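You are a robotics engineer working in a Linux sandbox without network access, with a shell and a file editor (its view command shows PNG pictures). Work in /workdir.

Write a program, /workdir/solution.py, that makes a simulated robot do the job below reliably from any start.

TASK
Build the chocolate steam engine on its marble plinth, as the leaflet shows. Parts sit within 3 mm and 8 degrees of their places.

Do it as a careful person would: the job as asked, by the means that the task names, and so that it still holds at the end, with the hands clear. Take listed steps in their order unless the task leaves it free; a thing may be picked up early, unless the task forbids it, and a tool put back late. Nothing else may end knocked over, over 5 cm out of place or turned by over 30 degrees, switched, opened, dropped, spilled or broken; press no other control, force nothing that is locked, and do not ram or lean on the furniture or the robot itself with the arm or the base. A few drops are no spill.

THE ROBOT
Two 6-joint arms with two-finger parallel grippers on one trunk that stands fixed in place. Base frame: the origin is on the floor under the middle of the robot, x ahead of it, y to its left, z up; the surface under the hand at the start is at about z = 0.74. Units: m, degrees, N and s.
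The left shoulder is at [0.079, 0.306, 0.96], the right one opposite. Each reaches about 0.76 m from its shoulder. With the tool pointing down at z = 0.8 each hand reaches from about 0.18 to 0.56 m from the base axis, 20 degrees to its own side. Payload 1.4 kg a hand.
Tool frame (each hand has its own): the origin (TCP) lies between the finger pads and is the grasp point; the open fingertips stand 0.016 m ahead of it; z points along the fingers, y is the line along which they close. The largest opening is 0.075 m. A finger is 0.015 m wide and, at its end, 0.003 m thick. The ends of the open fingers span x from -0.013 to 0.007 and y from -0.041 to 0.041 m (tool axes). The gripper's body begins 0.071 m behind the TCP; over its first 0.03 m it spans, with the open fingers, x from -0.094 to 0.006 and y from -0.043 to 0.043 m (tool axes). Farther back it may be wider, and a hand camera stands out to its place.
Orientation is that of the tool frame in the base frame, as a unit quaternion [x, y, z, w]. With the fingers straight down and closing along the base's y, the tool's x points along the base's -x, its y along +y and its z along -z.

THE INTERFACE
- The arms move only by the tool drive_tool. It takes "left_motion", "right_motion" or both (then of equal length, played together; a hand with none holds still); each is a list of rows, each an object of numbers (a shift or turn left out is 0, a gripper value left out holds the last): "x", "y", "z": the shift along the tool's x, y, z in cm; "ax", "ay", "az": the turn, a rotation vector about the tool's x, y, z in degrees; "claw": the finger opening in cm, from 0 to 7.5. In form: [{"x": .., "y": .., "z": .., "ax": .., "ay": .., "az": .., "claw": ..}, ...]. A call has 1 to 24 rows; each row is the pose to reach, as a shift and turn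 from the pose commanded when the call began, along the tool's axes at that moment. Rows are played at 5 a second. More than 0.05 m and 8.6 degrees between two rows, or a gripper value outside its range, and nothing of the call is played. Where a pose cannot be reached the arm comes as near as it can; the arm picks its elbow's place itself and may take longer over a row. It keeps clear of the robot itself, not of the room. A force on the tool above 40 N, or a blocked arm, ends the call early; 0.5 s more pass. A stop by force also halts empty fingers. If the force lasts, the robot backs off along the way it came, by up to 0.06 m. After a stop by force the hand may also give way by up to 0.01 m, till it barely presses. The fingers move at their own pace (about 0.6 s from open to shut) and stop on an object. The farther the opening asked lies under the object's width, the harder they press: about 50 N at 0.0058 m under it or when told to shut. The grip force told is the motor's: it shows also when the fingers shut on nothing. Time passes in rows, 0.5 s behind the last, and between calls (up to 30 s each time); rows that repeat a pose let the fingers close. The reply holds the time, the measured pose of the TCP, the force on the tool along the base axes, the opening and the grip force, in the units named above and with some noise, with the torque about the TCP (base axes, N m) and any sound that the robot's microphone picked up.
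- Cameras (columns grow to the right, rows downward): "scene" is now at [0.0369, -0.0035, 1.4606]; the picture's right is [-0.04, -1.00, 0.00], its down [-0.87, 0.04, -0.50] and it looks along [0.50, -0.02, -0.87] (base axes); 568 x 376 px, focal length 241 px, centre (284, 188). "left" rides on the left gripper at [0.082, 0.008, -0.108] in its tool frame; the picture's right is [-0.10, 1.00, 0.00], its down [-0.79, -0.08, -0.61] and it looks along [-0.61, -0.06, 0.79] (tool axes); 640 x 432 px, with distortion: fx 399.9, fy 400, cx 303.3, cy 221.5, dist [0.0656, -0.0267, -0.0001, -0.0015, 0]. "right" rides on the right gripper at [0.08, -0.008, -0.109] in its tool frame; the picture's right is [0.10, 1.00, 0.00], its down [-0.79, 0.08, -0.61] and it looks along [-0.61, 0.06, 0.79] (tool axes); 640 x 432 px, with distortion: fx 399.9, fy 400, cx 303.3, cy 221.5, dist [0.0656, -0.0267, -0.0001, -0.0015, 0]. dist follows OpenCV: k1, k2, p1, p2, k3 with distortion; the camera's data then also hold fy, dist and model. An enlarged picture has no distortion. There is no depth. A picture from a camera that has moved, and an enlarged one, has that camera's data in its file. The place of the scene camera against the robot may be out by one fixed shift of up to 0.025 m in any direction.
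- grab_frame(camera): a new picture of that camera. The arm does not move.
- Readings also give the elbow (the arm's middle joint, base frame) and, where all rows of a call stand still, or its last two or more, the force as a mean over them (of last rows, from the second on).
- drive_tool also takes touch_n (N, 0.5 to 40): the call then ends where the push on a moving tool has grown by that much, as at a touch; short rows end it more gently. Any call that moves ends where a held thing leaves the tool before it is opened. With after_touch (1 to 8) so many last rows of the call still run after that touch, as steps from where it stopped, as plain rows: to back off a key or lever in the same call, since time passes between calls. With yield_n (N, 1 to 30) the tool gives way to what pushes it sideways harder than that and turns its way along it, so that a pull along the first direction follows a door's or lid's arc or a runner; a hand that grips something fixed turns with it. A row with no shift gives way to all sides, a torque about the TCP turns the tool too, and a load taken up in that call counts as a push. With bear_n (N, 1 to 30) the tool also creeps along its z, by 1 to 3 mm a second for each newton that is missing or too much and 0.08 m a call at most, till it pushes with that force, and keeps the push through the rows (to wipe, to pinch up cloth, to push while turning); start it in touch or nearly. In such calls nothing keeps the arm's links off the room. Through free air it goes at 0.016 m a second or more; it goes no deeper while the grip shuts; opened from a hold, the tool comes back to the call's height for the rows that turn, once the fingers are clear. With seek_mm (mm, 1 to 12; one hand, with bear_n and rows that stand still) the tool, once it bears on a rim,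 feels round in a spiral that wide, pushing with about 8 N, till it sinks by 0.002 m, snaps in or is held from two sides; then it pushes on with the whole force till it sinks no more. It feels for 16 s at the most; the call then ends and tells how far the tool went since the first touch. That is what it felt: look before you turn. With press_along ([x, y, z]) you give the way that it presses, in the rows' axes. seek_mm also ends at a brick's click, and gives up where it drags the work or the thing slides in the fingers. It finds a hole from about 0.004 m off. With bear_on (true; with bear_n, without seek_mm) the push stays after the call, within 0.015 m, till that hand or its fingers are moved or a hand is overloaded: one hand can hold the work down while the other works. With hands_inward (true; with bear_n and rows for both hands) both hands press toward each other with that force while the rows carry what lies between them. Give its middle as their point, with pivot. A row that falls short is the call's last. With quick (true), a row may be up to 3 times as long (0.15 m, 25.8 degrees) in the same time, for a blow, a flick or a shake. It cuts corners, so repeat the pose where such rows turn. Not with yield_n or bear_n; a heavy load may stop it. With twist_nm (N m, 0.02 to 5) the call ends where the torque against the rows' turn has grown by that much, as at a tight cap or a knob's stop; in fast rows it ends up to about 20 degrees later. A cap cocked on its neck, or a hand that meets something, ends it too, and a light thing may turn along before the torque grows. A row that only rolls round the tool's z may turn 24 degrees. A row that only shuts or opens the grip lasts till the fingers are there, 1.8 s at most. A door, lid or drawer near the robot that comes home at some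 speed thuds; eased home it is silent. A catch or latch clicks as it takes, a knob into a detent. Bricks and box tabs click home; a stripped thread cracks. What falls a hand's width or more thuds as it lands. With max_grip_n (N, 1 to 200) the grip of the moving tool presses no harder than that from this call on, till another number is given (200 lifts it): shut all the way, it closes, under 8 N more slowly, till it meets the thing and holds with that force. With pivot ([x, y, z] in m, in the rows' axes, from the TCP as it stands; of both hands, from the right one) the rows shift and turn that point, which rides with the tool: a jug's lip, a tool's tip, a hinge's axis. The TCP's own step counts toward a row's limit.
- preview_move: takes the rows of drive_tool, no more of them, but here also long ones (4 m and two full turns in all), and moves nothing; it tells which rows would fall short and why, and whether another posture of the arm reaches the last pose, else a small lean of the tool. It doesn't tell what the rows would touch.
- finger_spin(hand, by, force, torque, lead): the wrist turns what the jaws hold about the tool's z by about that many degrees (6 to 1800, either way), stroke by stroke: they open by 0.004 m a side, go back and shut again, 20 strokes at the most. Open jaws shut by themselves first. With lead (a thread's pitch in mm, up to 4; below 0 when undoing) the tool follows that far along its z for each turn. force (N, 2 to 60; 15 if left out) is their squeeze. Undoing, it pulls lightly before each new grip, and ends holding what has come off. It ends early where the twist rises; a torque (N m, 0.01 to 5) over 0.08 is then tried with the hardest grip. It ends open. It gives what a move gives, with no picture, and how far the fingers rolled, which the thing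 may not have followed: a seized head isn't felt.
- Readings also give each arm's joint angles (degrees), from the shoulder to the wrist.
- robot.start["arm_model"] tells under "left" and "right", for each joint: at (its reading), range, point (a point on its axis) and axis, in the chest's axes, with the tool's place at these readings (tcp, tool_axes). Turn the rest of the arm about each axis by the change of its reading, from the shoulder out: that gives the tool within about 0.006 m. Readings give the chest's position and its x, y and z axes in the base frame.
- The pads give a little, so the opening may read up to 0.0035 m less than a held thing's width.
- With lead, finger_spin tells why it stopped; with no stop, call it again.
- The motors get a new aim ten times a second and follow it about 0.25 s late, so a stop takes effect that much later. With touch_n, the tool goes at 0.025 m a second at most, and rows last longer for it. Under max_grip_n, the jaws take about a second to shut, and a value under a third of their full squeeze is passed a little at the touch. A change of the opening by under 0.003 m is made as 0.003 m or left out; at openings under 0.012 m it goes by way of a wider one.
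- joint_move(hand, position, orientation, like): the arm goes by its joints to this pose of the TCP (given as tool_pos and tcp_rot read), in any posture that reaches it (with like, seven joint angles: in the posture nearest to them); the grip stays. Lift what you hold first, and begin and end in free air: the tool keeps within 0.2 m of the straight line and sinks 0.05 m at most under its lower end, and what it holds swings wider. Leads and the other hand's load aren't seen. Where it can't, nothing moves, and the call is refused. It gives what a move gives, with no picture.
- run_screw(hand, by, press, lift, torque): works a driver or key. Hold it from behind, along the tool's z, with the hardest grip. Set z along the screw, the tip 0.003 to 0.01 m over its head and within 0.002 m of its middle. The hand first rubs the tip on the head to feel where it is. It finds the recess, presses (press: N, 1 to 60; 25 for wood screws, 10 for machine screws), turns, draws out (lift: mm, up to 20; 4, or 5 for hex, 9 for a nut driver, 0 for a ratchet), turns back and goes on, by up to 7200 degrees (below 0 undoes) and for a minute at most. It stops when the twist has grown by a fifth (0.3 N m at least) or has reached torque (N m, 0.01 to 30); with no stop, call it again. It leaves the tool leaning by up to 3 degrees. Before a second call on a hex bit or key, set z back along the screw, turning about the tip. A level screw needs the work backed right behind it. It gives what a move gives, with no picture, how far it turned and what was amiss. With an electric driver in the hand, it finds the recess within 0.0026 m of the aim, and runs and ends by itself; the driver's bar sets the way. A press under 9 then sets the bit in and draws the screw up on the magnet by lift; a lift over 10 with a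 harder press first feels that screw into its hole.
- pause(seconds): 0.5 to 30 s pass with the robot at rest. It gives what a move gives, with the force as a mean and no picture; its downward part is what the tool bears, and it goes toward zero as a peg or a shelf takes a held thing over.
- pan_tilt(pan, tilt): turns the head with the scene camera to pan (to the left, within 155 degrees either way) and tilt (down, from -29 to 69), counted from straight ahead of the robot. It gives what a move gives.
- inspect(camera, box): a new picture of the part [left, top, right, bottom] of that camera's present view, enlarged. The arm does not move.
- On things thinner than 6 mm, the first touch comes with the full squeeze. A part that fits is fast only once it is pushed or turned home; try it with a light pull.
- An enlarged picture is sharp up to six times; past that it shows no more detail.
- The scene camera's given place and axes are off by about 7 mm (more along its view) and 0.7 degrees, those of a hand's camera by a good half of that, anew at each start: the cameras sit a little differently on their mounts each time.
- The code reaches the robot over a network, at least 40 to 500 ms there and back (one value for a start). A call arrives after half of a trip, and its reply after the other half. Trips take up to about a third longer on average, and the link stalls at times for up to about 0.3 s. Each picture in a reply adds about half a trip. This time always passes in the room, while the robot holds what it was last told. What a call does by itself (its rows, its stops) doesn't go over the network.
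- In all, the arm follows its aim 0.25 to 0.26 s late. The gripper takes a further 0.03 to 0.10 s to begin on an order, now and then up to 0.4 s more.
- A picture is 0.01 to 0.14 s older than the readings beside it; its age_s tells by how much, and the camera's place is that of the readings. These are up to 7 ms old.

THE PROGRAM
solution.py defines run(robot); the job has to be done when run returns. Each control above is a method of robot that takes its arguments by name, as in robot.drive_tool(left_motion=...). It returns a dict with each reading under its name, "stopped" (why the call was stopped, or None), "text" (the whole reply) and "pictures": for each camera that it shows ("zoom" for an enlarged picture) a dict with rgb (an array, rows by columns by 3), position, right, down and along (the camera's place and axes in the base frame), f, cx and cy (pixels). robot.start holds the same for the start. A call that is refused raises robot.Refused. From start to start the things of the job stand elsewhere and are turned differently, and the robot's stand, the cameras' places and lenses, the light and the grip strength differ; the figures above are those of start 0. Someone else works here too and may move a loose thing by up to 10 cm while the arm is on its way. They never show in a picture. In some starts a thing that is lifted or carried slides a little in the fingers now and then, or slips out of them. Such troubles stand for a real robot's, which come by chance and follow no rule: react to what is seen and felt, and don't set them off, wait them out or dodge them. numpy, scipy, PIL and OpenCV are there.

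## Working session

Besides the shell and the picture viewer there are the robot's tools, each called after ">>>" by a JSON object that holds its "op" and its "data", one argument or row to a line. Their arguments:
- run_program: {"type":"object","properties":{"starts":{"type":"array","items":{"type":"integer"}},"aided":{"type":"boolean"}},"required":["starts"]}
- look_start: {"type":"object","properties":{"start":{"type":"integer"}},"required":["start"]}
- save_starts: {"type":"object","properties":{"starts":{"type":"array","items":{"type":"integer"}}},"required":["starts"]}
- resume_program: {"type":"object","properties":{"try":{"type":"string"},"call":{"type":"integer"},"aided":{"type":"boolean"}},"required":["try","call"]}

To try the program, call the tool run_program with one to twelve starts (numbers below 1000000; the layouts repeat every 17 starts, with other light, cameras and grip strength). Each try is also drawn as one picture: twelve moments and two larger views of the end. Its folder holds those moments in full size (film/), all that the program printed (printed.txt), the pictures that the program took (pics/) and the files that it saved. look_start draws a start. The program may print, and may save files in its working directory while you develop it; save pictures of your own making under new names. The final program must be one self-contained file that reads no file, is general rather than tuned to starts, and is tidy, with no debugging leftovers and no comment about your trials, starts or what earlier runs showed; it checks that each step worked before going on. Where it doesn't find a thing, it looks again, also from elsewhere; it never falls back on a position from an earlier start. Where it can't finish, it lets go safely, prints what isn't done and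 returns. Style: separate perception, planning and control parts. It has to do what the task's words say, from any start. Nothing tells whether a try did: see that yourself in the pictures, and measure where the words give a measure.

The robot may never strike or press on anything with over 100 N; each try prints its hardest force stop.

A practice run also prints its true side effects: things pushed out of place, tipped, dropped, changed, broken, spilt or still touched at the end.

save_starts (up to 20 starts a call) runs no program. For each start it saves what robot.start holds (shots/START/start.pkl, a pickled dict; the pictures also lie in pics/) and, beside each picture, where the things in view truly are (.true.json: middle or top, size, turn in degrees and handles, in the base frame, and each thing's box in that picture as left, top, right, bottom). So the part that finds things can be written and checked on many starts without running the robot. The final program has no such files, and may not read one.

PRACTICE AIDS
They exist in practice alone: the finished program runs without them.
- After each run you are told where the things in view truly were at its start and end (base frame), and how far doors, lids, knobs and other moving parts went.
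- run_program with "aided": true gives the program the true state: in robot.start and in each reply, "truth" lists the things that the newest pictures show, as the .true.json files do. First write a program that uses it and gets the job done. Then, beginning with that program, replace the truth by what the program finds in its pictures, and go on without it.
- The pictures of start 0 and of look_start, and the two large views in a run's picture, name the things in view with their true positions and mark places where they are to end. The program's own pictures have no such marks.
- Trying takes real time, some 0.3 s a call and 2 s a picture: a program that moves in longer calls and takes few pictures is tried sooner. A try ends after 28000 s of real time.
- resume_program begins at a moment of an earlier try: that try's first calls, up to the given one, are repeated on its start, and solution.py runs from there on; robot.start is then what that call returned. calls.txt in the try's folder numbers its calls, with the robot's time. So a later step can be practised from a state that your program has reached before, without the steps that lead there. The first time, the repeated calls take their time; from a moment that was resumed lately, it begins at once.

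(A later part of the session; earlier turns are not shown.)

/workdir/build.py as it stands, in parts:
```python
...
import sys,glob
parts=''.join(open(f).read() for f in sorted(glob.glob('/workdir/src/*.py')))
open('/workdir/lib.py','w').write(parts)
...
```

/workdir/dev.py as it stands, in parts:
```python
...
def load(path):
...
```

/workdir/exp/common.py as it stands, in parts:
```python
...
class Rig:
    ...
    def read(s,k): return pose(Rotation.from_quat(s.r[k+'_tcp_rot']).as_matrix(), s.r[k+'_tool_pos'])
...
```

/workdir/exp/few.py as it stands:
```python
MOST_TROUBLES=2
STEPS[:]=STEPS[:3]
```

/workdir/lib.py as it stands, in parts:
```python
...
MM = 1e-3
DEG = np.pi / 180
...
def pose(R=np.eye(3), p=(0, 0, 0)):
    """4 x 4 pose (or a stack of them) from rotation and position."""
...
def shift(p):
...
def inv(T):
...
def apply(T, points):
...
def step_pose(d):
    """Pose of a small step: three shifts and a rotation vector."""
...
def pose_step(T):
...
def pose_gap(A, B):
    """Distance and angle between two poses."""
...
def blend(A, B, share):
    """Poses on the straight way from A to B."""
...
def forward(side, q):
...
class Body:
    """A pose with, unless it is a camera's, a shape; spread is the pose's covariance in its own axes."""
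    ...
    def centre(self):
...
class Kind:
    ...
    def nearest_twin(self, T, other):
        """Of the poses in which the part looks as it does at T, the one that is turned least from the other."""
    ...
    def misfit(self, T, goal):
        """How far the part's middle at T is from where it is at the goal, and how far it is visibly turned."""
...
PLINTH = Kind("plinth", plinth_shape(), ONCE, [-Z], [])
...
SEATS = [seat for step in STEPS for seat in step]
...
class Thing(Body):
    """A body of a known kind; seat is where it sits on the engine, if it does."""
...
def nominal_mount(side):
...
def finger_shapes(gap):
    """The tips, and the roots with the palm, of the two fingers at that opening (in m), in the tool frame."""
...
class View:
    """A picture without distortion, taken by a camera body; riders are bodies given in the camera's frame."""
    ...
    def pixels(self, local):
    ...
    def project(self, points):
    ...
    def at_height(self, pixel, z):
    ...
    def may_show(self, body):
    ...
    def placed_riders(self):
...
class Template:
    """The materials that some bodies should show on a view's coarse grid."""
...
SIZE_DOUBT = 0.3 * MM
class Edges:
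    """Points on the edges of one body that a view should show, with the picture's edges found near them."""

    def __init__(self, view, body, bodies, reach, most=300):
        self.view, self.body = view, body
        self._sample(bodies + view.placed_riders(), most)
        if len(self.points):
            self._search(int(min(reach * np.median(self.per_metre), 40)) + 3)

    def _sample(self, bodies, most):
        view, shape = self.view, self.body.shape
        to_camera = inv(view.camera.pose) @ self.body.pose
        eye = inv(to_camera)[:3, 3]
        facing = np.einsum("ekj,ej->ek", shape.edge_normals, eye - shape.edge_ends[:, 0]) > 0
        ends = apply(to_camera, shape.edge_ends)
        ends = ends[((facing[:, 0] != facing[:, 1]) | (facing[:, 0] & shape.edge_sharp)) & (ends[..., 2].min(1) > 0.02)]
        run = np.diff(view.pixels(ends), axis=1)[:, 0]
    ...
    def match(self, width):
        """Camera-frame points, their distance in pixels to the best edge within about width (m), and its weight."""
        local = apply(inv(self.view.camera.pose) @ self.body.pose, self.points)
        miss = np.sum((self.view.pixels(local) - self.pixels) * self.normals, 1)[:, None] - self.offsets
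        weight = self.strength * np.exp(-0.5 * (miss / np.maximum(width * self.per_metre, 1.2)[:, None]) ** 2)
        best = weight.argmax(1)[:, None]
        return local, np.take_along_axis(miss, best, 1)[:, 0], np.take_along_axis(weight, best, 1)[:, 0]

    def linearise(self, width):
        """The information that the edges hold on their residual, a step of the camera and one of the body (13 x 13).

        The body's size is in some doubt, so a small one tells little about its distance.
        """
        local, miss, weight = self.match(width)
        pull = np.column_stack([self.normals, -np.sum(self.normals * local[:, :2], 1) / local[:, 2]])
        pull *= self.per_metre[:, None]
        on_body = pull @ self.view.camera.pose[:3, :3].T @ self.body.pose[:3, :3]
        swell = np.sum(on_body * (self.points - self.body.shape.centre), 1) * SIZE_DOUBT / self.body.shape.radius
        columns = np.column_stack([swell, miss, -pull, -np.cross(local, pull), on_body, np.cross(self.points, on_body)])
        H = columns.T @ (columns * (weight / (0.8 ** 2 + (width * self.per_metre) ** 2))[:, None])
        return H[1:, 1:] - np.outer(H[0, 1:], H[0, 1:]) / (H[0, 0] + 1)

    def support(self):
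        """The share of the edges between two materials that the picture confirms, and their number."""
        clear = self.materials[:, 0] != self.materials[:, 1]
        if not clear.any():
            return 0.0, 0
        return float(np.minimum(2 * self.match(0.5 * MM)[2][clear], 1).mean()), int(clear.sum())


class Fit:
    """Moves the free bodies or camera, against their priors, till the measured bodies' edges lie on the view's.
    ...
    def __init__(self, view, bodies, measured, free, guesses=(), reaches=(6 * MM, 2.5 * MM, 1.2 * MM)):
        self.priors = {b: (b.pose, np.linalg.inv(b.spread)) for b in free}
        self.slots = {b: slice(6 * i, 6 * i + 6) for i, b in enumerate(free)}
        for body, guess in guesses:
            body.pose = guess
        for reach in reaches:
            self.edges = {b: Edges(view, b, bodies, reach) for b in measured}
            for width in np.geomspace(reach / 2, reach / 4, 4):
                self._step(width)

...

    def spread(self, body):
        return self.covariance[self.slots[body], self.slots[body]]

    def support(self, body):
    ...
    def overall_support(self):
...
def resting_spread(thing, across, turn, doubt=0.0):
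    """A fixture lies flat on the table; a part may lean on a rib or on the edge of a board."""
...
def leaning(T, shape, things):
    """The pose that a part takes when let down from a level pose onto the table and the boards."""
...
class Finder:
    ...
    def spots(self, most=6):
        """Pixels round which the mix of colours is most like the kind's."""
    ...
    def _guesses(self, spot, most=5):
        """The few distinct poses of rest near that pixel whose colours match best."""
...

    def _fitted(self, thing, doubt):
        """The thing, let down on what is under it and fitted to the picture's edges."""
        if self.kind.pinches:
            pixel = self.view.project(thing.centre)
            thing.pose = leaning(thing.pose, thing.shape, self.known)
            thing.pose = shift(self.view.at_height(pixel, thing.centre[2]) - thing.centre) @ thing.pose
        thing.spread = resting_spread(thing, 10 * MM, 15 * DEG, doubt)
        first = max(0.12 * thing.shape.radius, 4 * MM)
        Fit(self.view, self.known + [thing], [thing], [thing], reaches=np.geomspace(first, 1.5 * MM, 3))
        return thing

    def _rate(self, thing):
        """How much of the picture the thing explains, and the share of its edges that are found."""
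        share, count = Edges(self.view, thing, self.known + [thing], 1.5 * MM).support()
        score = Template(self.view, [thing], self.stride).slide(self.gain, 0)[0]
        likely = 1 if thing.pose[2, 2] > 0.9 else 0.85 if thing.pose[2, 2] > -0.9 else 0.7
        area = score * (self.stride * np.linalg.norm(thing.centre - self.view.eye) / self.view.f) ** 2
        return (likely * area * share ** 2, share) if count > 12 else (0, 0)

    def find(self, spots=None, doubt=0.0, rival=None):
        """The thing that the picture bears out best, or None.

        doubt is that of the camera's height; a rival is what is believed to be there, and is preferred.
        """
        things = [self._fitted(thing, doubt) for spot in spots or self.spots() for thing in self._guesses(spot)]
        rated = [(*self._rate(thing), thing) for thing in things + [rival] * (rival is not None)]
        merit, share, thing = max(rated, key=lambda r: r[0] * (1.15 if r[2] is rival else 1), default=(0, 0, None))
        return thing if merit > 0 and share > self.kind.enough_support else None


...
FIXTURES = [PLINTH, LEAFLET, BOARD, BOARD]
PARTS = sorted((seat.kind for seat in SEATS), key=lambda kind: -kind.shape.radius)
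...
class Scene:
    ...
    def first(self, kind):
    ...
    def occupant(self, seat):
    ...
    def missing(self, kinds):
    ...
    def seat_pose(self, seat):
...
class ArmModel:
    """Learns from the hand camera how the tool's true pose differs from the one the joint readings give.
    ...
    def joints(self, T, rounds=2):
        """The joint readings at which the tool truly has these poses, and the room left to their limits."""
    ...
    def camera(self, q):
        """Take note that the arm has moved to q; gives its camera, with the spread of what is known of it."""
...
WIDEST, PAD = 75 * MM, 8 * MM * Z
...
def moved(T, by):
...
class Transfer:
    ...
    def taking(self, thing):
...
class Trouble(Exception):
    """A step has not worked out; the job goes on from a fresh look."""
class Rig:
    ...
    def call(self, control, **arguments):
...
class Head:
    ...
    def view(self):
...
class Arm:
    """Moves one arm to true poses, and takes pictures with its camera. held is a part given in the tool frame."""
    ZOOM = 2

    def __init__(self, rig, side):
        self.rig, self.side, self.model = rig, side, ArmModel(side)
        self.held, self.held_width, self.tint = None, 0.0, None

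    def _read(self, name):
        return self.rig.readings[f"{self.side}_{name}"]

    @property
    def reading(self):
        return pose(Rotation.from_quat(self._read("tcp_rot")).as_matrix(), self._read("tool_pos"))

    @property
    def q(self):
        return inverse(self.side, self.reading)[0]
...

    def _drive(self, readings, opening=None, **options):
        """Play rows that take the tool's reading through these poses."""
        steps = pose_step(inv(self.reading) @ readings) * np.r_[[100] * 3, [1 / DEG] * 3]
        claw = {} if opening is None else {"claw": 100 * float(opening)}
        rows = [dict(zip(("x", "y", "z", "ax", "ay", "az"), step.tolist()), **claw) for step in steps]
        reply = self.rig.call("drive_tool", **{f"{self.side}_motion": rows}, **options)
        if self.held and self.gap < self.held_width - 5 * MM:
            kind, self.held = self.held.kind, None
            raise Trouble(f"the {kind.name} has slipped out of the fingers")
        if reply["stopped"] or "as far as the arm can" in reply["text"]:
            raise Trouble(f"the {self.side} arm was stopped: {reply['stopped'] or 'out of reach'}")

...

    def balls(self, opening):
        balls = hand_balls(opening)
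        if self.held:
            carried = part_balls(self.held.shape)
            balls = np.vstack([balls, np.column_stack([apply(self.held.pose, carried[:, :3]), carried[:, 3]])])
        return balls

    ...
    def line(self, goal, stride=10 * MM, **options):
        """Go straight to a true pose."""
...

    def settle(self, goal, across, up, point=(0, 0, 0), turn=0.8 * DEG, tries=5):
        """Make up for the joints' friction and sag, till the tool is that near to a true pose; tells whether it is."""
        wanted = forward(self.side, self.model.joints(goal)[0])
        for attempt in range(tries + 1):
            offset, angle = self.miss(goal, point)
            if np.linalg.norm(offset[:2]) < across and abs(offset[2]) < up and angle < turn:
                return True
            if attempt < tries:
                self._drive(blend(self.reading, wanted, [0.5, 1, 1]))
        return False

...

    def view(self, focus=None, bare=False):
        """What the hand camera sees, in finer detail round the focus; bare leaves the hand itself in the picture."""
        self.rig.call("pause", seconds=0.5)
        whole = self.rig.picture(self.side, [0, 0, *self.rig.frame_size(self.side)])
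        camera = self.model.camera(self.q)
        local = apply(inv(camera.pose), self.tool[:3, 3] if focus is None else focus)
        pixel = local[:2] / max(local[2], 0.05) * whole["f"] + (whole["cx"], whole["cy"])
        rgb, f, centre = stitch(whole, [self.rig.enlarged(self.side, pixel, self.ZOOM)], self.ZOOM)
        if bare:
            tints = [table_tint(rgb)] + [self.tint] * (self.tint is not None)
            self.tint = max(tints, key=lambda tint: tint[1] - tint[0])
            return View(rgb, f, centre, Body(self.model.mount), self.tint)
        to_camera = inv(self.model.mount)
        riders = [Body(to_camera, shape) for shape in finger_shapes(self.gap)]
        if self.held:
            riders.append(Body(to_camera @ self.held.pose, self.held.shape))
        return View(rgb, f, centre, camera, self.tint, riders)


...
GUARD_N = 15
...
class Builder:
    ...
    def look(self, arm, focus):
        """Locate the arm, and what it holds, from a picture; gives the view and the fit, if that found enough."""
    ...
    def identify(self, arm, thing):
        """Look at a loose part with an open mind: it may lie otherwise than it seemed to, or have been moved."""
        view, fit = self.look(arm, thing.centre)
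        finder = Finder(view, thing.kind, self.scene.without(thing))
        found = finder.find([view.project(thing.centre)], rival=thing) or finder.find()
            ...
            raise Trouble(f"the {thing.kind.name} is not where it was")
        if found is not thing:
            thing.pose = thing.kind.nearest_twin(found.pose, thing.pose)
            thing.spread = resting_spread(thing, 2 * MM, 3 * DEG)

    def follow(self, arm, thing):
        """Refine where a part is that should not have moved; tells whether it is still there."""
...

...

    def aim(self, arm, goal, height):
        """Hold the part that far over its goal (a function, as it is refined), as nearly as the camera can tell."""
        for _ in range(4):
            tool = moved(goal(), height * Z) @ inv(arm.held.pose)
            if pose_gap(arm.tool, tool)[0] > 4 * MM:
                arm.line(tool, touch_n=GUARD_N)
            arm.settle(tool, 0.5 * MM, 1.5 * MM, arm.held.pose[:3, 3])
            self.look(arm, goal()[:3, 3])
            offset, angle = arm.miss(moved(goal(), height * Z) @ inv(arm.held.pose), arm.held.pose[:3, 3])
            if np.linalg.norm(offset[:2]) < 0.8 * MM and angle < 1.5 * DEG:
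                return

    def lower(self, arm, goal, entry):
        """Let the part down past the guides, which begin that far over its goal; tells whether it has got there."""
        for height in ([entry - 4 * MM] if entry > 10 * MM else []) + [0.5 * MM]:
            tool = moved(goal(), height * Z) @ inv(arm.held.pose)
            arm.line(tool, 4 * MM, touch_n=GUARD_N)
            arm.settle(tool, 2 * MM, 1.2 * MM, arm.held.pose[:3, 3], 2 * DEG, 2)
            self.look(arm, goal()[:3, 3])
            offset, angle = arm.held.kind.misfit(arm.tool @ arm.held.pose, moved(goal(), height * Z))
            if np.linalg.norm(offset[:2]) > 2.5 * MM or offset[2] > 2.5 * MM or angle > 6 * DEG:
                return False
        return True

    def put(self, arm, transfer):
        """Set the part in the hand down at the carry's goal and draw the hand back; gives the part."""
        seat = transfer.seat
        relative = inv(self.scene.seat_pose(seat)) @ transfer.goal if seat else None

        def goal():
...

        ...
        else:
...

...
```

```bash
cd /workdir && python3 - <<'EOF'
def sub(f,a,b,n=1):
    s=open(f).read(); assert s.count(a)>=1,(f,a); open(f,'w').write(s.replace(a,b,n))
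def between(f,a,b,new):
    s=open(f).read(); i=s.index(a); j=s.index(b,i); open(f,'w').write(s[:i]+new+s[j:])
F='src/52_fitting.py'
sub(F,'''    """Points on the edges of one body that a view should show, with the picture's edges found near them."""

    def __init__(self, view, body, bodies, reach, most=300):
        self.view, self.body = view, body
''','''    """Points on the edges of one body that a view should show, with the picture's edges found near them.

    swell is the share by which the body looks larger than its model.
    """

    def __init__(self, view, body, bodies, reach, swell=0.0, most=300):
        self.view, self.body, self.swell = view, body, swell
''')
sub(F,'''        local = apply(inv(self.view.camera.pose) @ self.body.pose, self.points)
''','''        points = self.points + self.swell * (self.points - self.body.shape.centre)
        local = apply(inv(self.view.camera.pose) @ self.body.pose, points)
''')
between(F,'        """The information that the edges hold','        local, miss, weight = self.match(width)','''        """Weighted residuals, and their derivatives by a step of the camera, one of the body, and its swell."""
''')
between(F,'        swell = np.sum(on_body','    def support(self):','''        columns = np.column_stack([miss, -pull, -np.cross(local, pull), on_body, np.cross(self.points, on_body),
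                                   np.sum(on_body * (self.points - self.body.shape.centre), 1)])
        return np.split(columns * np.sqrt(weight / (0.8 ** 2 + (width * self.per_metre) ** 2))[:, None], [1, 7, 13], 1)

''')
between(F,'        for body, guess in guesses:','    def spread(self, body):','''        self.swells = np.zeros(len(measured))
        self.firmness = np.array([body.shape.radius / SIZE_DOUBT for body in measured]) ** 2
        for body, guess in guesses:
            body.pose = guess
        for reach in reaches:
            self.edges = {b: Edges(view, b, bodies, reach, swell) for b, swell in zip(measured, self.swells)}
            for width in np.geomspace(reach / 2, reach / 4, 4):
                self._step(width)

    def _step(self, width):
        poses = 6 * len(self.slots)
        H, g = np.diag(np.r_[np.zeros(poses), self.firmness]), np.r_[np.zeros(poses), self.firmness * self.swells]
        for body, (mean, information) in self.priors.items():
            H[self.slots[body], self.slots[body]] = information
            g[self.slots[body]] = information @ pose_step(inv(mean) @ body.pose)
        for k, edges in enumerate(self.edges.values(), poses):
            if len(edges.points):
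                miss, *blocks = edges.linearise(width)
                J = np.zeros((len(miss), len(g)))
                for slot, columns in zip((self.slots.get(edges.view.camera), self.slots.get(edges.body), [k]), blocks):
                    if slot:
                        J[:, slot] = columns
                H, g = H + J.T @ J, g + J.T @ miss[:, 0]
        self.covariance = np.linalg.inv(H)
        steps = -self.covariance @ g
        for body, slot in self.slots.items():
            body.pose = body.pose @ step_pose(steps[slot])
        self.swells += steps[poses:]
        for edges, swell in zip(self.edges.values(), self.swells):
            edges.swell = swell

''')
F='src/54_finding.py'
between(F,'    def _fitted(self, thing, doubt):','        score = Template(self.view, [thing]','''    def _let_down(self, thing):
        """The part, leaning on what is under it, with its middle at the same pixel."""
        if self.kind.pinches:
            pixel = self.view.project(thing.centre)
            thing.pose = leaning(thing.pose, thing.shape, self.known)
            thing.pose = shift(self.view.at_height(pixel, thing.centre[2]) - thing.centre) @ thing.pose
        return thing

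    def _rate(self, thing, doubt, reach):
        """Fit the thing to the picture's edges; gives its merit and the share of its edges that were found."""
        thing.spread = resting_spread(thing, 10 * MM, 15 * DEG, doubt)
        fit = Fit(self.view, self.known + [thing], [thing], [thing], reaches=np.geomspace(reach, 1.5 * MM, 3))
        share, count = fit.support(thing)
''')
between(F,'        things = [self._fitted(','        return thing if merit','''        reach = max(0.12 * self.kind.shape.radius, 4 * MM)
        things = [self._let_down(thing) for spot in spots or self.spots() for thing in self._guesses(spot)]
        rated = [(*self._rate(thing, doubt, reach), thing) for thing in things]
        if rival:
            twin = Thing(rival.pose, rival.shape, kind=rival.kind)
            merit, share = self._rate(twin, doubt, 2 * MM)
            rated.append((1.15 * merit, share, twin))
        merit, share, thing = max(rated, key=lambda r: r[0], default=(0, 0, None))
''')
sub(F,'a rival is what is believed to be there, and is preferred.','a rival is what is believed to be there, and has the benefit of the doubt.')
F='src/70_control.py'
sub(F,'''    ZOOM = 2

    def __init__(self, rig, side):
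        self.rig, self.side, self.model = rig, side, ArmModel(side)
        self.held, self.held_width, self.tint = None, 0.0, None
''','''    ZOOM = 2
    JOINT_LAG = np.array([0.13, 0.35, 0.18, 0.15, 0.19, 0.18]) * DEG

    def __init__(self, rig, side):
        self.rig, self.side, self.model = rig, side, ArmModel(side)
        self.held, self.held_width, self.tint = None, 0.0, None
        self.command, self.command_doubt = self.reading, 0.5
''')
between(F,'    def _drive(self','    def balls(self','''    def _play(self, commands, opening=None, **options):
        """Play one call's rows. The robot counts them from its last command, so that is kept track of."""
        steps = pose_step(inv(self.command) @ commands) * np.r_[[100] * 3, [1 / DEG] * 3]
        claw = {} if opening is None else {"claw": 100 * float(opening)}
        rows = [dict(zip(("x", "y", "z", "ax", "ay", "az"), step.tolist()), **claw) for step in steps]
        reply = self.rig.call("drive_tool", **{f"{self.side}_motion": rows}, **options)
        stop = reply["stopped"] or ("as far as the arm can" in reply["text"] and "out of reach")
        self.command, self.command_doubt = (self.reading, 0.8) if stop else (commands[-1], self.command_doubt)
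        if self.held and self.gap < self.held_width - 5 * MM:
            kind, self.held = self.held.kind, None
            raise Trouble(f"the {kind.name} has slipped out of the fingers")
        if stop:
            raise Trouble(f"the {self.side} arm was stopped: {stop}")

    def _drive(self, q, opening=None, free=True, **options):
        """Go through rows of joint readings, leading each joint by what its friction holds it back.

        What is missed at the end of a move in free air is put down, in part, to the last command or the load.
        """
        leads = [np.zeros(6)]
        for step in np.diff([self.q, *q], axis=0):
            leads.append(np.clip(leads[-1] + step, -self.JOINT_LAG, self.JOINT_LAG))
        self._play(forward(self.side, q + leads[1:]), opening, **options)
        if free:
            self.command = self.command @ step_pose(self.command_doubt * pose_step(inv(forward(self.side, q[-1])) @ self.reading))
            self.command_doubt = max(self.command_doubt / (1 + self.command_doubt), 0.25)

    def _follow(self, q, stride, opening=None, **options):
        """Go through these joint readings by at most stride a row, easing in and out."""
        poses = forward(self.side, q)
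        distance, angle = pose_gap(poses[:-1], poses[1:])
        progress = np.r_[0, np.cumsum(np.maximum(distance / stride, angle / (7 * DEG)) + 1e-9)]
        rows = int(np.ceil(progress[-1])) + 2
        weights = np.minimum(np.minimum(np.arange(rows) + 1, rows - np.arange(rows)), 2)
        marks = progress[-1] * np.cumsum(weights) / weights.sum()
        along = np.stack([np.interp(marks, progress, joint) for joint in q.T], 1)
        for part in np.array_split(along, -(-rows // 23)):
            self._drive(np.vstack([part, part[-1]]), opening, **options)

''')
between(F,'    def settle(self','    def view(self, focus','''    def settle(self, goal, across, up, point=(0, 0, 0), turn=0.8 * DEG, tries=4):
        """Make up for the joints' friction and sag, till the tool is that near to a true pose; tells whether it is."""
        for attempt in range(tries + 1):
            offset, angle = self.miss(goal, point)
            if np.linalg.norm(offset[:2]) < across and abs(offset[2]) < up and angle < turn:
                return True
            if attempt < tries:
                self._drive(self.model.joints(blend(self.tool, goal, [0.5, 1, 1, 1]))[0])
        return False

    def rub(self, centre, radius):
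        """Circle round a true pose that lies beyond what the held part touches, so that the part finds its way in."""
        turn = np.linspace(0, 4 * np.pi, 20)
        circle = np.column_stack([np.cos(turn), np.sin(turn), 0 * turn]) * radius * np.sin(turn / 4)[:, None] ** 0.5
        self._drive(self.model.joints(moved(centre, np.vstack([circle, circle[-1]])))[0], free=False)

    def relax(self):
        """Stop pressing on whatever the hand touches."""
        self._drive(np.array([self.q] * 2), free=False)

    def open(self, opening):
        self.held, self.command_doubt = None, 0.6
        self._play(np.array([self.command] * 4), min(opening, WIDEST))

    def close(self, force):
        self._play(np.array([self.command] * 2), 0, max_grip_n=force)
        self.rig.call("pause", seconds=0.5)
        self.command_doubt = 0.7

''')
sub(F,"np.sin(turn / 4)[:, None] ** 0.5","np.abs(np.sin(turn / 4))[:, None] ** 0.5")
F='src/80_task.py'
between(F,'        if found is not thing:','    def follow(','''        thing.pose = thing.kind.nearest_twin(found.pose, thing.pose)
        thing.spread = resting_spread(thing, 2 * MM, 3 * DEG)

''')
between(F,'    def aim(self','    def put(self','''    def aim(self, arm, goal, height):
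        """Hold the part that far over its goal (a function, as it is refined), as nearly as the camera can tell."""
        for _ in range(4):
            tool = moved(goal(), height * Z) @ inv(arm.held.pose)
            if pose_gap(arm.tool, tool)[0] > 4 * MM:
                arm.line(tool, 6 * MM, touch_n=GUARD_N)
            arm.settle(tool, 0.7 * MM, 1.5 * MM, arm.held.pose[:3, 3], tries=3)
            self.look(arm, goal()[:3, 3])
            offset, angle = arm.held.kind.misfit(arm.tool @ arm.held.pose, goal())
            if np.linalg.norm(offset[:2]) < 1.3 * MM and angle < 1.5 * DEG:
                return

    def lower(self, arm, goal, entry):
        """Let the part down past its guides, which begin that far over its goal; tells whether they have caught it."""
        tool, foot = goal() @ inv(arm.held.pose), arm.held.pose[:3, 3]
        arm.line(moved(tool, -1 * MM * Z), 3 * MM, free=False, touch_n=GUARD_N)
        for radius in (1.5 * MM, 2.5 * MM, 3.5 * MM):
            height = -arm.miss(tool, foot)[0][2]
            if height < 1.5 * MM or (height < 2.5 * MM and radius > 2 * MM):
                break
            arm.rub(moved(tool, (min(height, 8 * MM) - 7 * MM) * Z), radius)
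        arm.relax()
        self.look(arm, goal()[:3, 3])
        offset, angle = arm.held.kind.misfit(arm.tool @ arm.held.pose, goal())
        return np.linalg.norm(offset[:2]) < 3 * MM and offset[2] < np.clip(entry - 3 * MM, 3 * MM, 6 * MM) and angle < 6 * DEG

''')
EOF
cat > exp/dbg.py <<'EOF'
# ---- development add-on: logging and overlays
import time, pickle, traceback
_T0=time.process_time(); _LOG=open('log.txt','w'); _REC=open('looks.pkl','wb'); _N=[0]; _B=[None]; _CALLS=[0]
np.set_printoptions(precision=1,suppress=True,linewidth=200)
_U=np.r_[[1e3]*3,[1/DEG]*3]
def log(*a):
    print(f'[{_CALLS[0]:4d}]',*[' '.join(str(x).split()).replace('[ ','[').replace(' ]',']') for x in a],file=_LOG,flush=True)
def dump_things(things): return [(t.kind.name,t.pose,SEATS.index(t.seat) if t.seat else None,t.spread) for t in things]
def dump_held(a): return a.held and (a.held.kind.name,a.held.pose,a.held_width)
def dump_state(b): return dict(things=dump_things(b.scene.things),arms={s:(a.model.state.copy(),a.model.covariance.copy(),a.model.mount,a.model.last_q,a.tint,a.q,a.gap,dump_held(a)) for s,a in b.arms.items()},head=b.head.camera and b.head.camera.pose,barred=list(b.barred),active=b.active)
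def wrap(cls,name):
    def deco(f):
        old=getattr(cls,name); setattr(cls,name,lambda *a,**k:f(old,*a,**k))
    return deco
def record(view,**k):
    _N[0]+=1; cv2.imwrite(f'look{_N[0]:03d}.jpg',np.clip(view.raw+.5,0,255).astype(np.uint8)[...,::-1],[cv2.IMWRITE_JPEG_QUALITY,96,cv2.IMWRITE_JPEG_SAMPLING_FACTOR,cv2.IMWRITE_JPEG_SAMPLING_FACTOR_444])
    pickle.dump(dict(n=_N[0],f=view.f,centre=view.middle+.5,tint=view.table_colour[:2],prior=view.prior,camera=view.camera.pose,things=dump_things(_B[0].scene.things),**k),_REC); _REC.flush()
@wrap(View,'__init__')
def _(old,self,rgb,*a): old(self,rgb,*a); self.raw=rgb; self.prior=(self.camera.pose,self.camera.spread)
@wrap(Builder,'__init__')
def _(old,self,robot): old(self,robot); _B[0]=self
@wrap(Rig,'call')
def _(old,self,control,**k):
    _CALLS[0]+=1; r=old(self,control,**k)
    if r.get('stopped') or 'as far as' in r.get('text',''): log('STOP',r.get('stopped'),[l for l in r['text'].split('\n') if 'as far' in l])
    for l in r.get('text','').split('\n'):
        if 'sound' in l.lower() or 'heard' in l.lower(): log('SOUND',l)
    return r
@wrap(Trouble,'__init__')
def _(old,self,*a): old(self,*a); log('TROUBLE',*a)
_lh=locate_held; _lb=locate_body; _H=[None]
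def locate_body(*a,**k): r=_lb(*a,**k); _H[0]=r; return r
@wrap(Builder,'look')
def _(old,self,arm,*a,**k):
    before=arm.tool; g=dump_held(arm); T=dump_things(self.scene.things); view,fit=old(self,arm,*a,**k)
    record(view,before=T,held0=g,held=dump_held(arm),gap=arm.gap,mount=arm.model.mount,side=arm.side,q=arm.q)
    d=pose_step(inv(before)@arm.tool)*_U
    s=' '.join(f'{t.kind.name[:4]}:{fit.support(t)[0]:.2f}/{fit.support(t)[1]}' for t in fit.edges if fit.support(t)[1]>25 and fit.support(t)[0]<.55) if fit else 'NO FIT'
    h=f'held {_H[0][0]:.2f}/{_H[0][1]} {pose_step(arm.held.pose@inv(g[1]))*_U}' if arm.held and g else ''
    log(f' look{_N[0]} d={np.linalg.norm(d[:3]):.1f}mm {np.linalg.norm(d[3:]):.1f}deg sup {fit.overall_support() if fit else 0:.2f}',s,h); return view,fit
@wrap(Head,'view')
def _(old,self): v=old(self); self.last=v; return v
@wrap(Builder,'survey')
def _(old,self,*a):
    old(self,*a); record(self.head.last); log(f'SURVEY{_N[0]} missing',[k.name for k in self.scene.missing(FIXTURES+PARTS)])
@wrap(Builder,'measure_hand')
def _(old,self,arm): r=old(self,arm); log('mount',r,pose_step(inv(nominal_mount(arm.side))@arm.model.mount)*_U); return r
def _F(a): return np.array(a._read("ft_force")).round()
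@wrap(Arm,'settle')
def _(old,self,goal,across,up,point=(0,0,0),*a,**k):
    n=_CALLS[0]; m0=self.miss(goal,point); r=old(self,goal,across,up,point,*a,**k); m=self.miss(goal,point)
    if _CALLS[0]>n: log(f'settle {r} n={_CALLS[0]-n} to {m[0]*1e3} {m[1]/DEG:.1f}')
    return r
@wrap(Arm,'travel')
def _(old,self,goal,*a,**k):
    old(self,goal,*a,**k); m=self.miss(self.model.tool(goal)); log(f'travel {self.side[0]} q={(goal/DEG).round().astype(int)} miss {m[0]*1e3} {m[1]/DEG:.1f}')
def tstr(T):
    ax=T[:3,2]; return f'({T[0,3]*1e3:.0f},{T[1,3]*1e3:.0f},{T[2,3]*1e3:.0f}) {np.arccos(np.clip(abs(ax[2]),0,1))/DEG:.0f}{"v" if ax[2]<0 else "^"} yaw{np.arctan2(T[1,0],T[0,0])/DEG:.0f}'
@wrap(TransferPlanner,'plan')
def _(old,self,in_hand=None):
    t0=time.process_time(); p=old(self,in_hand)
    log(f'PLAN {self.kind.name} {"in hand" if in_hand else tstr(self.thing.pose)} ->',p and f'{p.side[0]} cost {p.cost:.1f} w{p.grasp.width*1e3:.0f} {"seat%d"%SEATS.index(p.seat) if p.seat else "table"} {tstr(p.goal@p.grasp.tool)}'+('' if in_hand else f' from {tstr(p.taking(self.thing))}'),f'{time.process_time()-t0:.0f}s'); return p
@wrap(Arm,'close')
def _(old,self,f): T=self.tool; old(self,f); log(f'CLOSE gap {self.gap*1e3:.1f} F {self._read("grasp_force")} moved {pose_step(inv(T)@self.tool)[:3]*1e3}')
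@wrap(Arm,'line')
def _(old,self,goal,*a,**k):
    old(self,goal,*a,**k); m=self.miss(goal); log(f'line miss {m[0]*1e3} {m[1]/DEG:.1f} F={_F(self)}')
@wrap(Arm,'rub')
def _(old,self,goal,*a,**k):
    T=self.tool; old(self,goal,*a,**k); log(f'RUB went {(self.tool-T)[:3,3]*1e3} F={_F(self)}')
@wrap(Builder,'identify')
def _(old,self,arm,t):
    T=t.pose; old(self,arm,t); o,a=t.kind.misfit(t.pose,T); log(f'identified {t.kind.name} {o*1e3} {a/DEG:.1f}')
@wrap(Builder,'lower')
def _(old,self,arm,goal,entry):
    r=old(self,arm,goal,entry); o,a=arm.held.kind.misfit(arm.tool@arm.held.pose,goal()); log(f'LOWERED {r} {self.scene.first(PLINTH).pose[:3,:3].T@o*1e3} {a/DEG:.1f}'); return r
@wrap(Builder,'confirm')
def _(old,self,arm,t,seat):
    try: old(self,arm,t,seat)
    finally: o,a=t.kind.misfit(t.pose,self.scene.seat_pose(seat)); log(f'SEATED {t.seat is not None} {t.kind.name} {self.scene.first(PLINTH).pose[:3,:3].T@o*1e3} {a/DEG:.1f}')
@wrap(Builder,'advance')
def _(old,self):
    pickle.dump(dump_state(self),open(f'state{_CALLS[0]:04d}.pkl','wb')); old(self)
_run=run
def run(robot):
    try: _run(robot)
    except BaseException: traceback.print_exc(); log('CRASH',traceback.format_exc())
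    log('END open',[s.kind.name for s in SEATS if not _B[0].scene.occupant(s)],f'cpu {time.process_time()-_T0:.0f}')
EOF
cat > rec.py <<'EOF'
"""Recorded looks of a run, as views again."""
import sys; sys.path.insert(0,'/workdir')
from lib import *
import pickle,glob,time
np.set_printoptions(precision=2,suppress=True,linewidth=200)
U=np.r_[[1e3]*3,[1/DEG]*3]
KINDS={k.name:k for k in FIXTURES+PARTS}
def records(d):
    f=open(f'/workdir/runs/{d}/looks.pkl','rb'); R={}
    while True:
        try: r=pickle.load(f); r['dir']=d; R[r['n']]=r
        except (EOFError,pickle.UnpicklingError): return R
def things_of(L): return [Thing(T,KINDS[n].shape,sp,KINDS[n],None if s is None else SEATS[s]) for n,T,s,sp in L]
def held_of(h): return h and Thing(h[1],KINDS[h[0]].shape,kind=KINDS[h[0]])
def view_of(r,before=False):
    rgb=cv2.imread(f"/workdir/runs/{r['dir']}/look{r['n']:03d}.jpg")[...,::-1].astype(np.float32); riders=[]; held=None
    if 'mount' in r:
        riders=[Body(inv(r['mount']),s) for s in finger_shapes(r['gap'])]; held=held_of(r['held0' if before else 'held'])
        if held: riders.append(Body(inv(r['mount'])@held.pose,held.shape))
    v=View(rgb,r['f'],r['centre'],Body(r['prior'][0] if before else r['camera'],None,r['prior'][1]),r['tint'],riders)
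    return v,things_of(r['before' if before and 'before' in r else 'things']),held
def overlay(view,edges):
    im=(255*(np.clip(view.smooth,0,255)/255.)**.7).astype(np.uint8)
    for e in edges:
        if not len(e.points): continue
        loc,miss,w=e.match(.5*MM)
        for u,k in zip(view.pixels(loc),w): cv2.circle(im,tuple(int(round(c*8)) for c in u),11,(0,255,0) if k>.2 else (255,0,255),-1,cv2.LINE_AA,3)
    return im[...,::-1].copy()
def picture(r):
    v,T,held=view_of(r); shown=[t for t in T if v.may_show(t)]; E=[Edges(v,t,shown,2*MM) for t in shown]
    if held:
        b=v.placed_riders()[-1]; v.riders=v.riders[:-1]; E.append(Edges(v,b,shown+[b],2*MM))
    return overlay(v,E)
def sheet(ims,names,cols=None,w=None):
    cols=cols or (1 if len(ims)==1 else 2 if len(ims)<=4 else 3); w=w or (1100 if cols==1 else 680 if cols==2 else 500); out=[]
    for im,n in zip(ims,names):
        im=cv2.resize(im,(w,int(w*ims[0].shape[0]/ims[0].shape[1])),interpolation=cv2.INTER_AREA); cv2.putText(im,str(n),(5,22),0,.7,(0,255,255),2); out.append(im)
    while len(out)%cols: out.append(0*out[0])
    cv2.imwrite('/workdir/tmp/a.png',np.vstack([np.hstack(out[i:i+cols]) for i in range(0,len(out),cols)]))
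EOF
cat > show.py <<'EOF'
"""show.py RUNDIR n1 n2 ... [RUNDIR n ...] [crop] : contact sheet of look overlays"""
import sys; sys.path.insert(0,'/workdir')
from rec import *
ims=[];names=[]; crop='crop' in sys.argv
for a in sys.argv[1:]:
    if a=='crop': continue
    if '_' in a: R=records(a); continue
    im=picture(R[int(a)]); ims.append(im[150:650,280:940] if crop else im); names.append(a)
sheet(ims,names)
EOF
cat > brief.sh <<'EOF'
#!/bin/bash
# brief.sh RUN [pattern]
for d in /workdir/runs/$1*; do echo "== $(basename $d)"; grep -E "${2:-TROUBLE|SEATED|LOWERED|RUB|STOP|SOUND|CRASH|END|SURVEY}" $d/log.txt | cut -c1-${3:-150}; done
EOF
chmod +x brief.sh; echo "MOST_TROUBLES=3" > exp/few.py; python3 build.py exp/dbg.py exp/few.py; python3 -c "
import sys; sys.path.insert(0,'/workdir')
import lib"
```

```text
(no output)
```

>>> {"op": "run_program", "data": {
  "starts": [2,1,14]
}}

```text
start 2: the program ran to its end; ended at 926 s after 590 calls; force stops 0; side effects: none; picture: runs/014_start2/film.png
truly, at the start (base frame, m): marble track plinth middle [0.478, 0.095, 0.774], turned 92.0 degrees; chocolate wheelset middle [0.498, 0.376, 0.763], turned 31.0 degrees; chocolate wheelset middle [0.596, 0.446, 0.763], turned -179.0 degrees; chocolate wheelset middle [0.345, 0.466, 0.757], turned 163.0 degrees; chocolate footplate middle [0.76, 0.412, 0.754], turned -171.0 degrees; chocolate boiler middle [0.387, 0.284, 0.768], turned 93.0 degrees; chocolate funnel middle [0.531, -0.181, 0.764], turned -173.0 degrees; steam dome middle [0.535, -0.42, 0.751], turned -57.0 degrees; sand dome middle [0.493, -0.07, 0.754], turned 54.0 degrees; chocolate lamp middle [0.515, -0.328, 0.756], turned -120.0 degrees; chocolate cab middle [0.46, -0.153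, 0.771], turned 115.0 degrees; cab roof middle [0.638, 0.517, 0.755], turned -94.0 degrees; coal bunker middle [0.753, -0.148, 0.756], turned -117.0 degrees; coal truffle middle [0.769, -0.295, 0.752], turned 161.0 degrees; coal truffle middle [0.646, -0.349, 0.749], turned 176.0 degrees; parts board middle [0.603, 0.398, 0.745], turned -90.0 degrees
truly, at the end (base frame, m): marble track plinth middle [0.478, 0.095, 0.774], turned 92.0 degrees; chocolate wheelset middle [0.476, 0.15, 0.782], turned 92.0 degrees; chocolate wheelset middle [0.478, 0.087, 0.782], turned 92.0 degrees; chocolate wheelset middle [0.481, 0.039, 0.782], turned 92.0 degrees; chocolate footplate middle [0.478, 0.092, 0.81], turned 91.0 degrees; chocolate boiler middle [0.479, 0.062, 0.838], turned 91.0 degrees; chocolate funnel middle [0.479, 0.03, 0.876], turned -142.0 degrees; steam dome middle [0.479, 0.061, 0.869], turned 74.0 degrees; sand dome middle [0.478, 0.09, 0.866], turned -24.0 degrees; chocolate cab middle [0.477, 0.134, 0.838], turned 92.0 degrees; cab roof middle [0.638, 0.517, 0.755], turned -94.0 degrees; coal bunker middle [0.476, 0.175, 0.822], turned -90.0 degrees; coal truffle middle [0.646, -0.349, 0.749], turned 176.0 degrees
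Trouble: the fingers have not closed squarely on the bunker.
Trouble: there is no way to take the truffle to its place.
Trouble: there is no way to take the truffle to its place.

start 1: the program ran to its end; ended at 987 s after 758 calls; force stops 0; side effects: none; picture: runs/014_start1/film.png
truly, at the start (base frame, m): marble track plinth middle [0.356, 0.115, 0.774], turned -1.0 degrees; chocolate wheelset middle [0.293, 0.236, 0.757], turned -53.0 degrees; chocolate wheelset middle [0.375, 0.222, 0.757], turned 154.0 degrees; chocolate wheelset middle [0.333, 0.342, 0.757], turned -168.0 degrees; chocolate footplate middle [0.521, 0.305, 0.755], turned 84.0 degrees; chocolate boiler middle [0.754, 0.358, 0.768], turned 57.0 degrees; chocolate funnel middle [0.657, -0.43, 0.758], turned -17.0 degrees; steam dome middle [0.719, -0.282, 0.751], turned 16.0 degrees; sand dome middle [0.611, -0.151, 0.754], turned -103.0 degrees; chocolate lamp middle [0.314, -0.147, 0.75], turned 13.0 degrees; chocolate cab middle [0.622, 0.036, 0.768], turned 172.0 degrees; cab roof middle [0.548, 0.478, 0.755], turned -106.0 degrees; coal bunker middle [0.402, -0.166, 0.756], turned -61.0 degrees; coal truffle middle [0.535, 0.114, 0.752], turned 116.0 degrees; coal truffle middle [0.36, -0.078, 0.752], turned -12.0 degrees; parts board middle [0.54, -0.231, 0.743], turned -92.0 degrees
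truly, at the end (base frame, m): marble track plinth middle [0.356, 0.115, 0.774], turned -1.0 degrees; chocolate wheelset middle [0.413, 0.114, 0.782], turned -1.0 degrees; chocolate wheelset middle [0.348, 0.114, 0.782], turned 179.0 degrees; chocolate wheelset middle [0.301, 0.115, 0.782], turned 179.0 degrees; chocolate footplate middle [0.353, 0.115, 0.81], turned -2.0 degrees; chocolate boiler middle [0.323, 0.116, 0.838], turned -2.0 degrees; chocolate funnel middle [0.292, 0.117, 0.876], turned 57.0 degrees; steam dome middle [0.321, 0.116, 0.869], turned 150.0 degrees; sand dome middle [0.351, 0.115, 0.866], turned -74.0 degrees; chocolate lamp middle [0.264, 0.117, 0.82], turned -118.0 degrees; chocolate cab middle [0.396, 0.113, 0.838], turned 177.0 degrees; cab roof middle [0.396, 0.113, 0.869], turned 177.0 degrees; coal bunker middle [0.436, 0.112, 0.822], turned -2.0 degrees; coal truffle middle [0.433, 0.101, 0.835], turned 177.0 degrees; coal truffle middle [0.435, 0.124, 0.835], turned -46.0 degrees
Trouble: the boiler doesn't go into its place.
Trouble: the funnel has moved.

start 14: the program ran to its end; ended at 1287 s after 901 calls; force stops 0; side effects: none; picture: runs/014_start14/film.png
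truly, at the start (base frame, m): marble track plinth middle [0.49, 0.15, 0.774], turned -90.0 degrees; chocolate wheelset middle [0.289, 0.426, 0.757], turned 137.0 degrees; chocolate wheelset middle [0.64, 0.168, 0.757], turned -150.0 degrees; chocolate wheelset middle [0.37, 0.101, 0.757], turned -87.0 degrees; chocolate footplate middle [0.527, 0.435, 0.755], turned -89.0 degrees; chocolate boiler middle [0.464, 0.623, 0.768], turned -159.0 degrees; chocolate funnel middle [0.574, 0.007, 0.758], turned 88.0 degrees; steam dome middle [0.403, 0.196, 0.751], turned 133.0 degrees; sand dome middle [0.387, -0.225, 0.748], turned -16.0 degrees; chocolate cab middle [0.471, -0.269, 0.774], turned -11.0 degrees; cab roof middle [0.75, 0.398, 0.749], turned 84.0 degrees; coal bunker middle [0.466, -0.031, 0.758], turned 126.0 degrees; coal truffle middle [0.302, -0.047, 0.752], turned 100.0 degrees; coal truffle middle [0.426, -0.173, 0.758], turned 98.0 degrees; parts board middle [0.545, -0.147, 0.743], turned -88.0 degrees; parts board middle [0.528, 0.431, 0.745], turned -89.0 degrees
truly, at the end (base frame, m): marble track plinth middle [0.498, 0.149, 0.774], turned -92.0 degrees; chocolate wheelset middle [0.497, 0.157, 0.782], turned -91.0 degrees; chocolate wheelset middle [0.5, 0.205, 0.782], turned -92.0 degrees; chocolate wheelset middle [0.497, 0.092, 0.782], turned -92.0 degrees; chocolate footplate middle [0.498, 0.153, 0.81], turned -91.0 degrees; chocolate boiler middle [0.498, 0.184, 0.838], turned -92.0 degrees; chocolate funnel middle [0.5, 0.216, 0.876], turned 118.0 degrees; steam dome middle [0.497, 0.186, 0.869], turned -34.0 degrees; sand dome middle [0.497, 0.157, 0.866], turned 61.0 degrees; chocolate cab middle [0.497, 0.11, 0.838], turned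 90.0 degrees; cab roof middle [0.498, 0.109, 0.869], turned 90.0 degrees; coal bunker middle [0.496, 0.071, 0.822], turned 89.0 degrees; coal truffle middle [0.483, 0.074, 0.835], turned -24.0 degrees; coal truffle middle [0.507, 0.069, 0.835], turned -168.0 degrees
Trouble: there is no way to take the truffle to its place.
Trouble: the truffle has moved.
```

```bash
cd /workdir && ./brief.sh 014 "TROUBLE|SEATED|LOWERED False|RUB|STOP|SOUND|CRASH|END|SURVEY|table" 120
```

```text
== 014_start1
[  17] SURVEY1 missing []
[  79] RUB went [0.3 -0.4 -0.4] F=[0. 0. 3.]
[  88] SEATED True wheelset [-0.3 -0.3 1.5] 0.8
[ 119] RUB went [0.3 0. -1.2] F=[0. -1. 4.]
[ 128] SEATED True wheelset [-0.4 0. 1.2] 0.3
[ 158] RUB went [0.2 -0.3 -0.4] F=[0. -0. 5.]
[ 159] RUB went [0.5 0.2 -0.1] F=[1. -0. 4.]
[ 160] RUB went [-0.3 -0.2 -0.1] F=[0. -0. 5.]
[ 169] SEATED True wheelset [0.3 0. 1.3] 0.5
[ 206] SEATED True footplate [0.3 0.9 0.3] 0.4
[ 206] PLAN boiler (758,366,740) 1^ yaw57 -> l cost 9.2 w42 table (288,-320,774) 50v yaw136 from (750,361,774) 54v yaw-1
[ 225] PLAN boiler in hand -> l cost 5.6 w42 table (289,-319,773) 53v yaw138 2s
[ 245] RUB went [1. -3.2 -0.1] F=[-1. 2. -0.]
[ 249] LOWERED False [3.3 -5.2 3.1] 1.3
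[ 259] RUB went [1.2 -3. -0.4] F=[-3. 5. 1.]
[ 263] LOWERED False [1.4 -4.4 2.9] 0.7
[ 272] RUB went [1.3 -2.3 -0.1] F=[1. -0. 1.]
[ 273] RUB went [0.4 -0.2 0.4] F=[1. -3. -1.]
[ 274] RUB went [-0. -0.2 0.] F=[1. -2. 0.]
[ 278] LOWERED False [1.4 -6. 4.2] 1.1
[ 279] TROUBLE the boiler doesn't go into its place
[ 280] PLAN boiler in hand -> l cost 5.8 w42 table (461,-39,773) 56v yaw-156 2s
[ 340] SEATED True boiler [0.3 0.5 0.7] 0.2
[ 376] SEATED True bunker [-0.1 -0.4 0.7] 0.4
[ 415] SEATED True cab [0.3 -0.4 0.5] 0.4
[ 459] RUB went [-0.3 0.7 -2.3] F=[0. 2. 0.]
[ 468] SEATED True lamp [-0. -0. 0.] 0.0
[ 483] TROUBLE the funnel has moved
[ 493] SURVEY93 missing []
[ 531] LOWERED False [0.5 0.3 -1.1] 7.3
[ 550] SEATED True funnel [0.5 -0.2 -0.1] 0.2
[ 593] SEATED True steam dome [-0. -0.2 0.4] 0.3
[ 632] SEATED True sand dome [0.2 0.2 0.5] 0.4
[ 673] SEATED True truffle [-1.1 0.8 -0.3] 3.9
[ 711] SEATED True truffle [-2.1 0.8 -0.3] 0.7
[ 711] PLAN roof (552,487,765) 6v yaw-8 -> l cost 16.3 w54 table (290,367,790) 45v yaw-90 from (526,491,765) 46v yaw166 
[ 747] RUB went [0.6 0.4 -0.3] F=[0. 0. 4.]
[ 756] SEATED True roof [0.5 -0.4 1.3] 2.4
[ 758] END open [] cpu 108
== 014_start14
[  17] SURVEY1 missing []
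[  79] RUB went [0.8 1.3 0.] F=[0. -1. 3.]
[  80] RUB went [0.1 0.1 -0.1] F=[1. -2. 3.]
[  81] RUB went [0.7 -0. 0.4] F=[4. -3. 1.]
[  90] SEATED True wheelset [0.2 1.1 1.7] 0.4
[ 129] RUB went [0.1 -0.1 0.2] F=[-5. 1. 4.]
[ 130] RUB went [-0.6 1.1 -1.] F=[-3. 1. 6.]
[ 131] RUB went [-0.2 0.1 -0.5] F=[-5. 1. 7.]
[ 135] LOWERED False [1. 5.4 14.7] 2.7
[ 167] SEATED True wheelset [0.4 -0.7 0.8] 0.2
[ 206] RUB went [0.5 0.7 0.2] F=[0. -0. 3.]
[ 215] SEATED True wheelset [0.3 -0.2 1.7] 1.4
[ 246] RUB went [0.2 0.1 0.2] F=[0. -0. 2.]
[ 247] RUB went [1.6 0.6 -7.1] F=[1. -1. -1.]
[ 256] SEATED True footplate [0. 0.7 0.2] 0.5
[ 302] SEATED True boiler [-0.2 0.1 0.6] 0.4
[ 356] SEATED True bunker [-0.5 0.5 0.5] 0.5
[ 403] SEATED True cab [0.7 -0.5 -0.4] 0.2
[ 403] PLAN lamp (589,-281,747) 1^ yaw-18 -> r cost 5.4 w16 table (290,14,759) 0v yaw-135 from (589,-281,766) 1v yaw-63 
[ 424] PLAN lamp in hand -> r cost 5.3 w16 table (290,15,758) 2v yaw-45 0s
[ 490] SEATED True lamp [-0. 0.1 0.] 0.0
[ 532] SEATED True funnel [0.1 0.3 0.2] 0.2
[ 574] SEATED True steam dome [0.3 -0.4 -0.] 2.1
[ 626] SEATED True sand dome [0.3 -0.3 0.1] 1.4
[ 667] RUB went [1.7 -0.5 -7.2] F=[1. 0. 1.]
[ 676] SEATED True truffle [-2. -0. -1.3] 0.3
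[ 700] TROUBLE there is no way to take the truffle to its place
[ 711] SURVEY134 missing []
[ 740] TROUBLE the truffle has moved
[ 750] SURVEY141 missing []
[ 817] LOWERED False [-3.6 0.1 1.4] 1.2
[ 835] SEATED True truffle [1.1 0. 0.1] 4.9
[ 891] RUB went [0.7 -0.4 -0.9] F=[2. -2. 1.]
[ 900] SEATED True roof [0.6 -0.4 1.9] 2.5
[ 901] END open [] cpu 101
== 014_start2
[  17] SURVEY1 missing []
[  80] RUB went [0.1 0.1 -0.2] F=[-0. 1. 3.]
[  89] SEATED True wheelset [-0.6 -0.5 1.5] 0.5
[ 133] RUB went [-1.1 1. -4.6] F=[1. -2. 0.]
[ 142] SEATED True wheelset [0.3 -0.5 1.4] 0.3
[ 190] RUB went [-0.4 -0.4 -0.2] F=[1. -1. 3.]
[ 199] SEATED True wheelset [0.6 -0.9 1.1] 0.8
[ 238] SEATED True footplate [0.5 -0.7 0.6] 0.2
[ 274] SEATED True boiler [-0.2 -0.5 1.] 0.5
[ 299] TROUBLE the fingers have not closed squarely on the bunker
[ 310] SURVEY58 missing []
[ 359] RUB went [0.7 0.1 -0.] F=[-2. -4. 0.]
[ 360] RUB went [0.1 0.6 0.4] F=[-1. -1. 1.]
[ 361] RUB went [-0.2 -0.9 -1.9] F=[-1. -2. 1.]
[ 370] SEATED True bunker [0.3 -0.3 0.4] 0.8
[ 411] SEATED True cab [-0.3 -0.4 0.2] 0.3
[ 452] SEATED True lamp [0. 0.3 0.2] 0.1
[ 489] SEATED True funnel [-0.1 0. -0.1] 0.2
[ 520] RUB went [-0. 0.5 -2.6] F=[-0. -1. 0.]
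[ 529] SEATED True steam dome [-0. -0.4 0.2] 0.6
[ 575] SEATED True sand dome [0.4 0.1 -0.1] 0.5
[ 575] TROUBLE there is no way to take the truffle to its place
[ 585] SURVEY111 missing []
[ 589] TROUBLE there is no way to take the truffle to its place
[ 590] END open ['truffle', 'truffle', 'roof'] cpu 70
```

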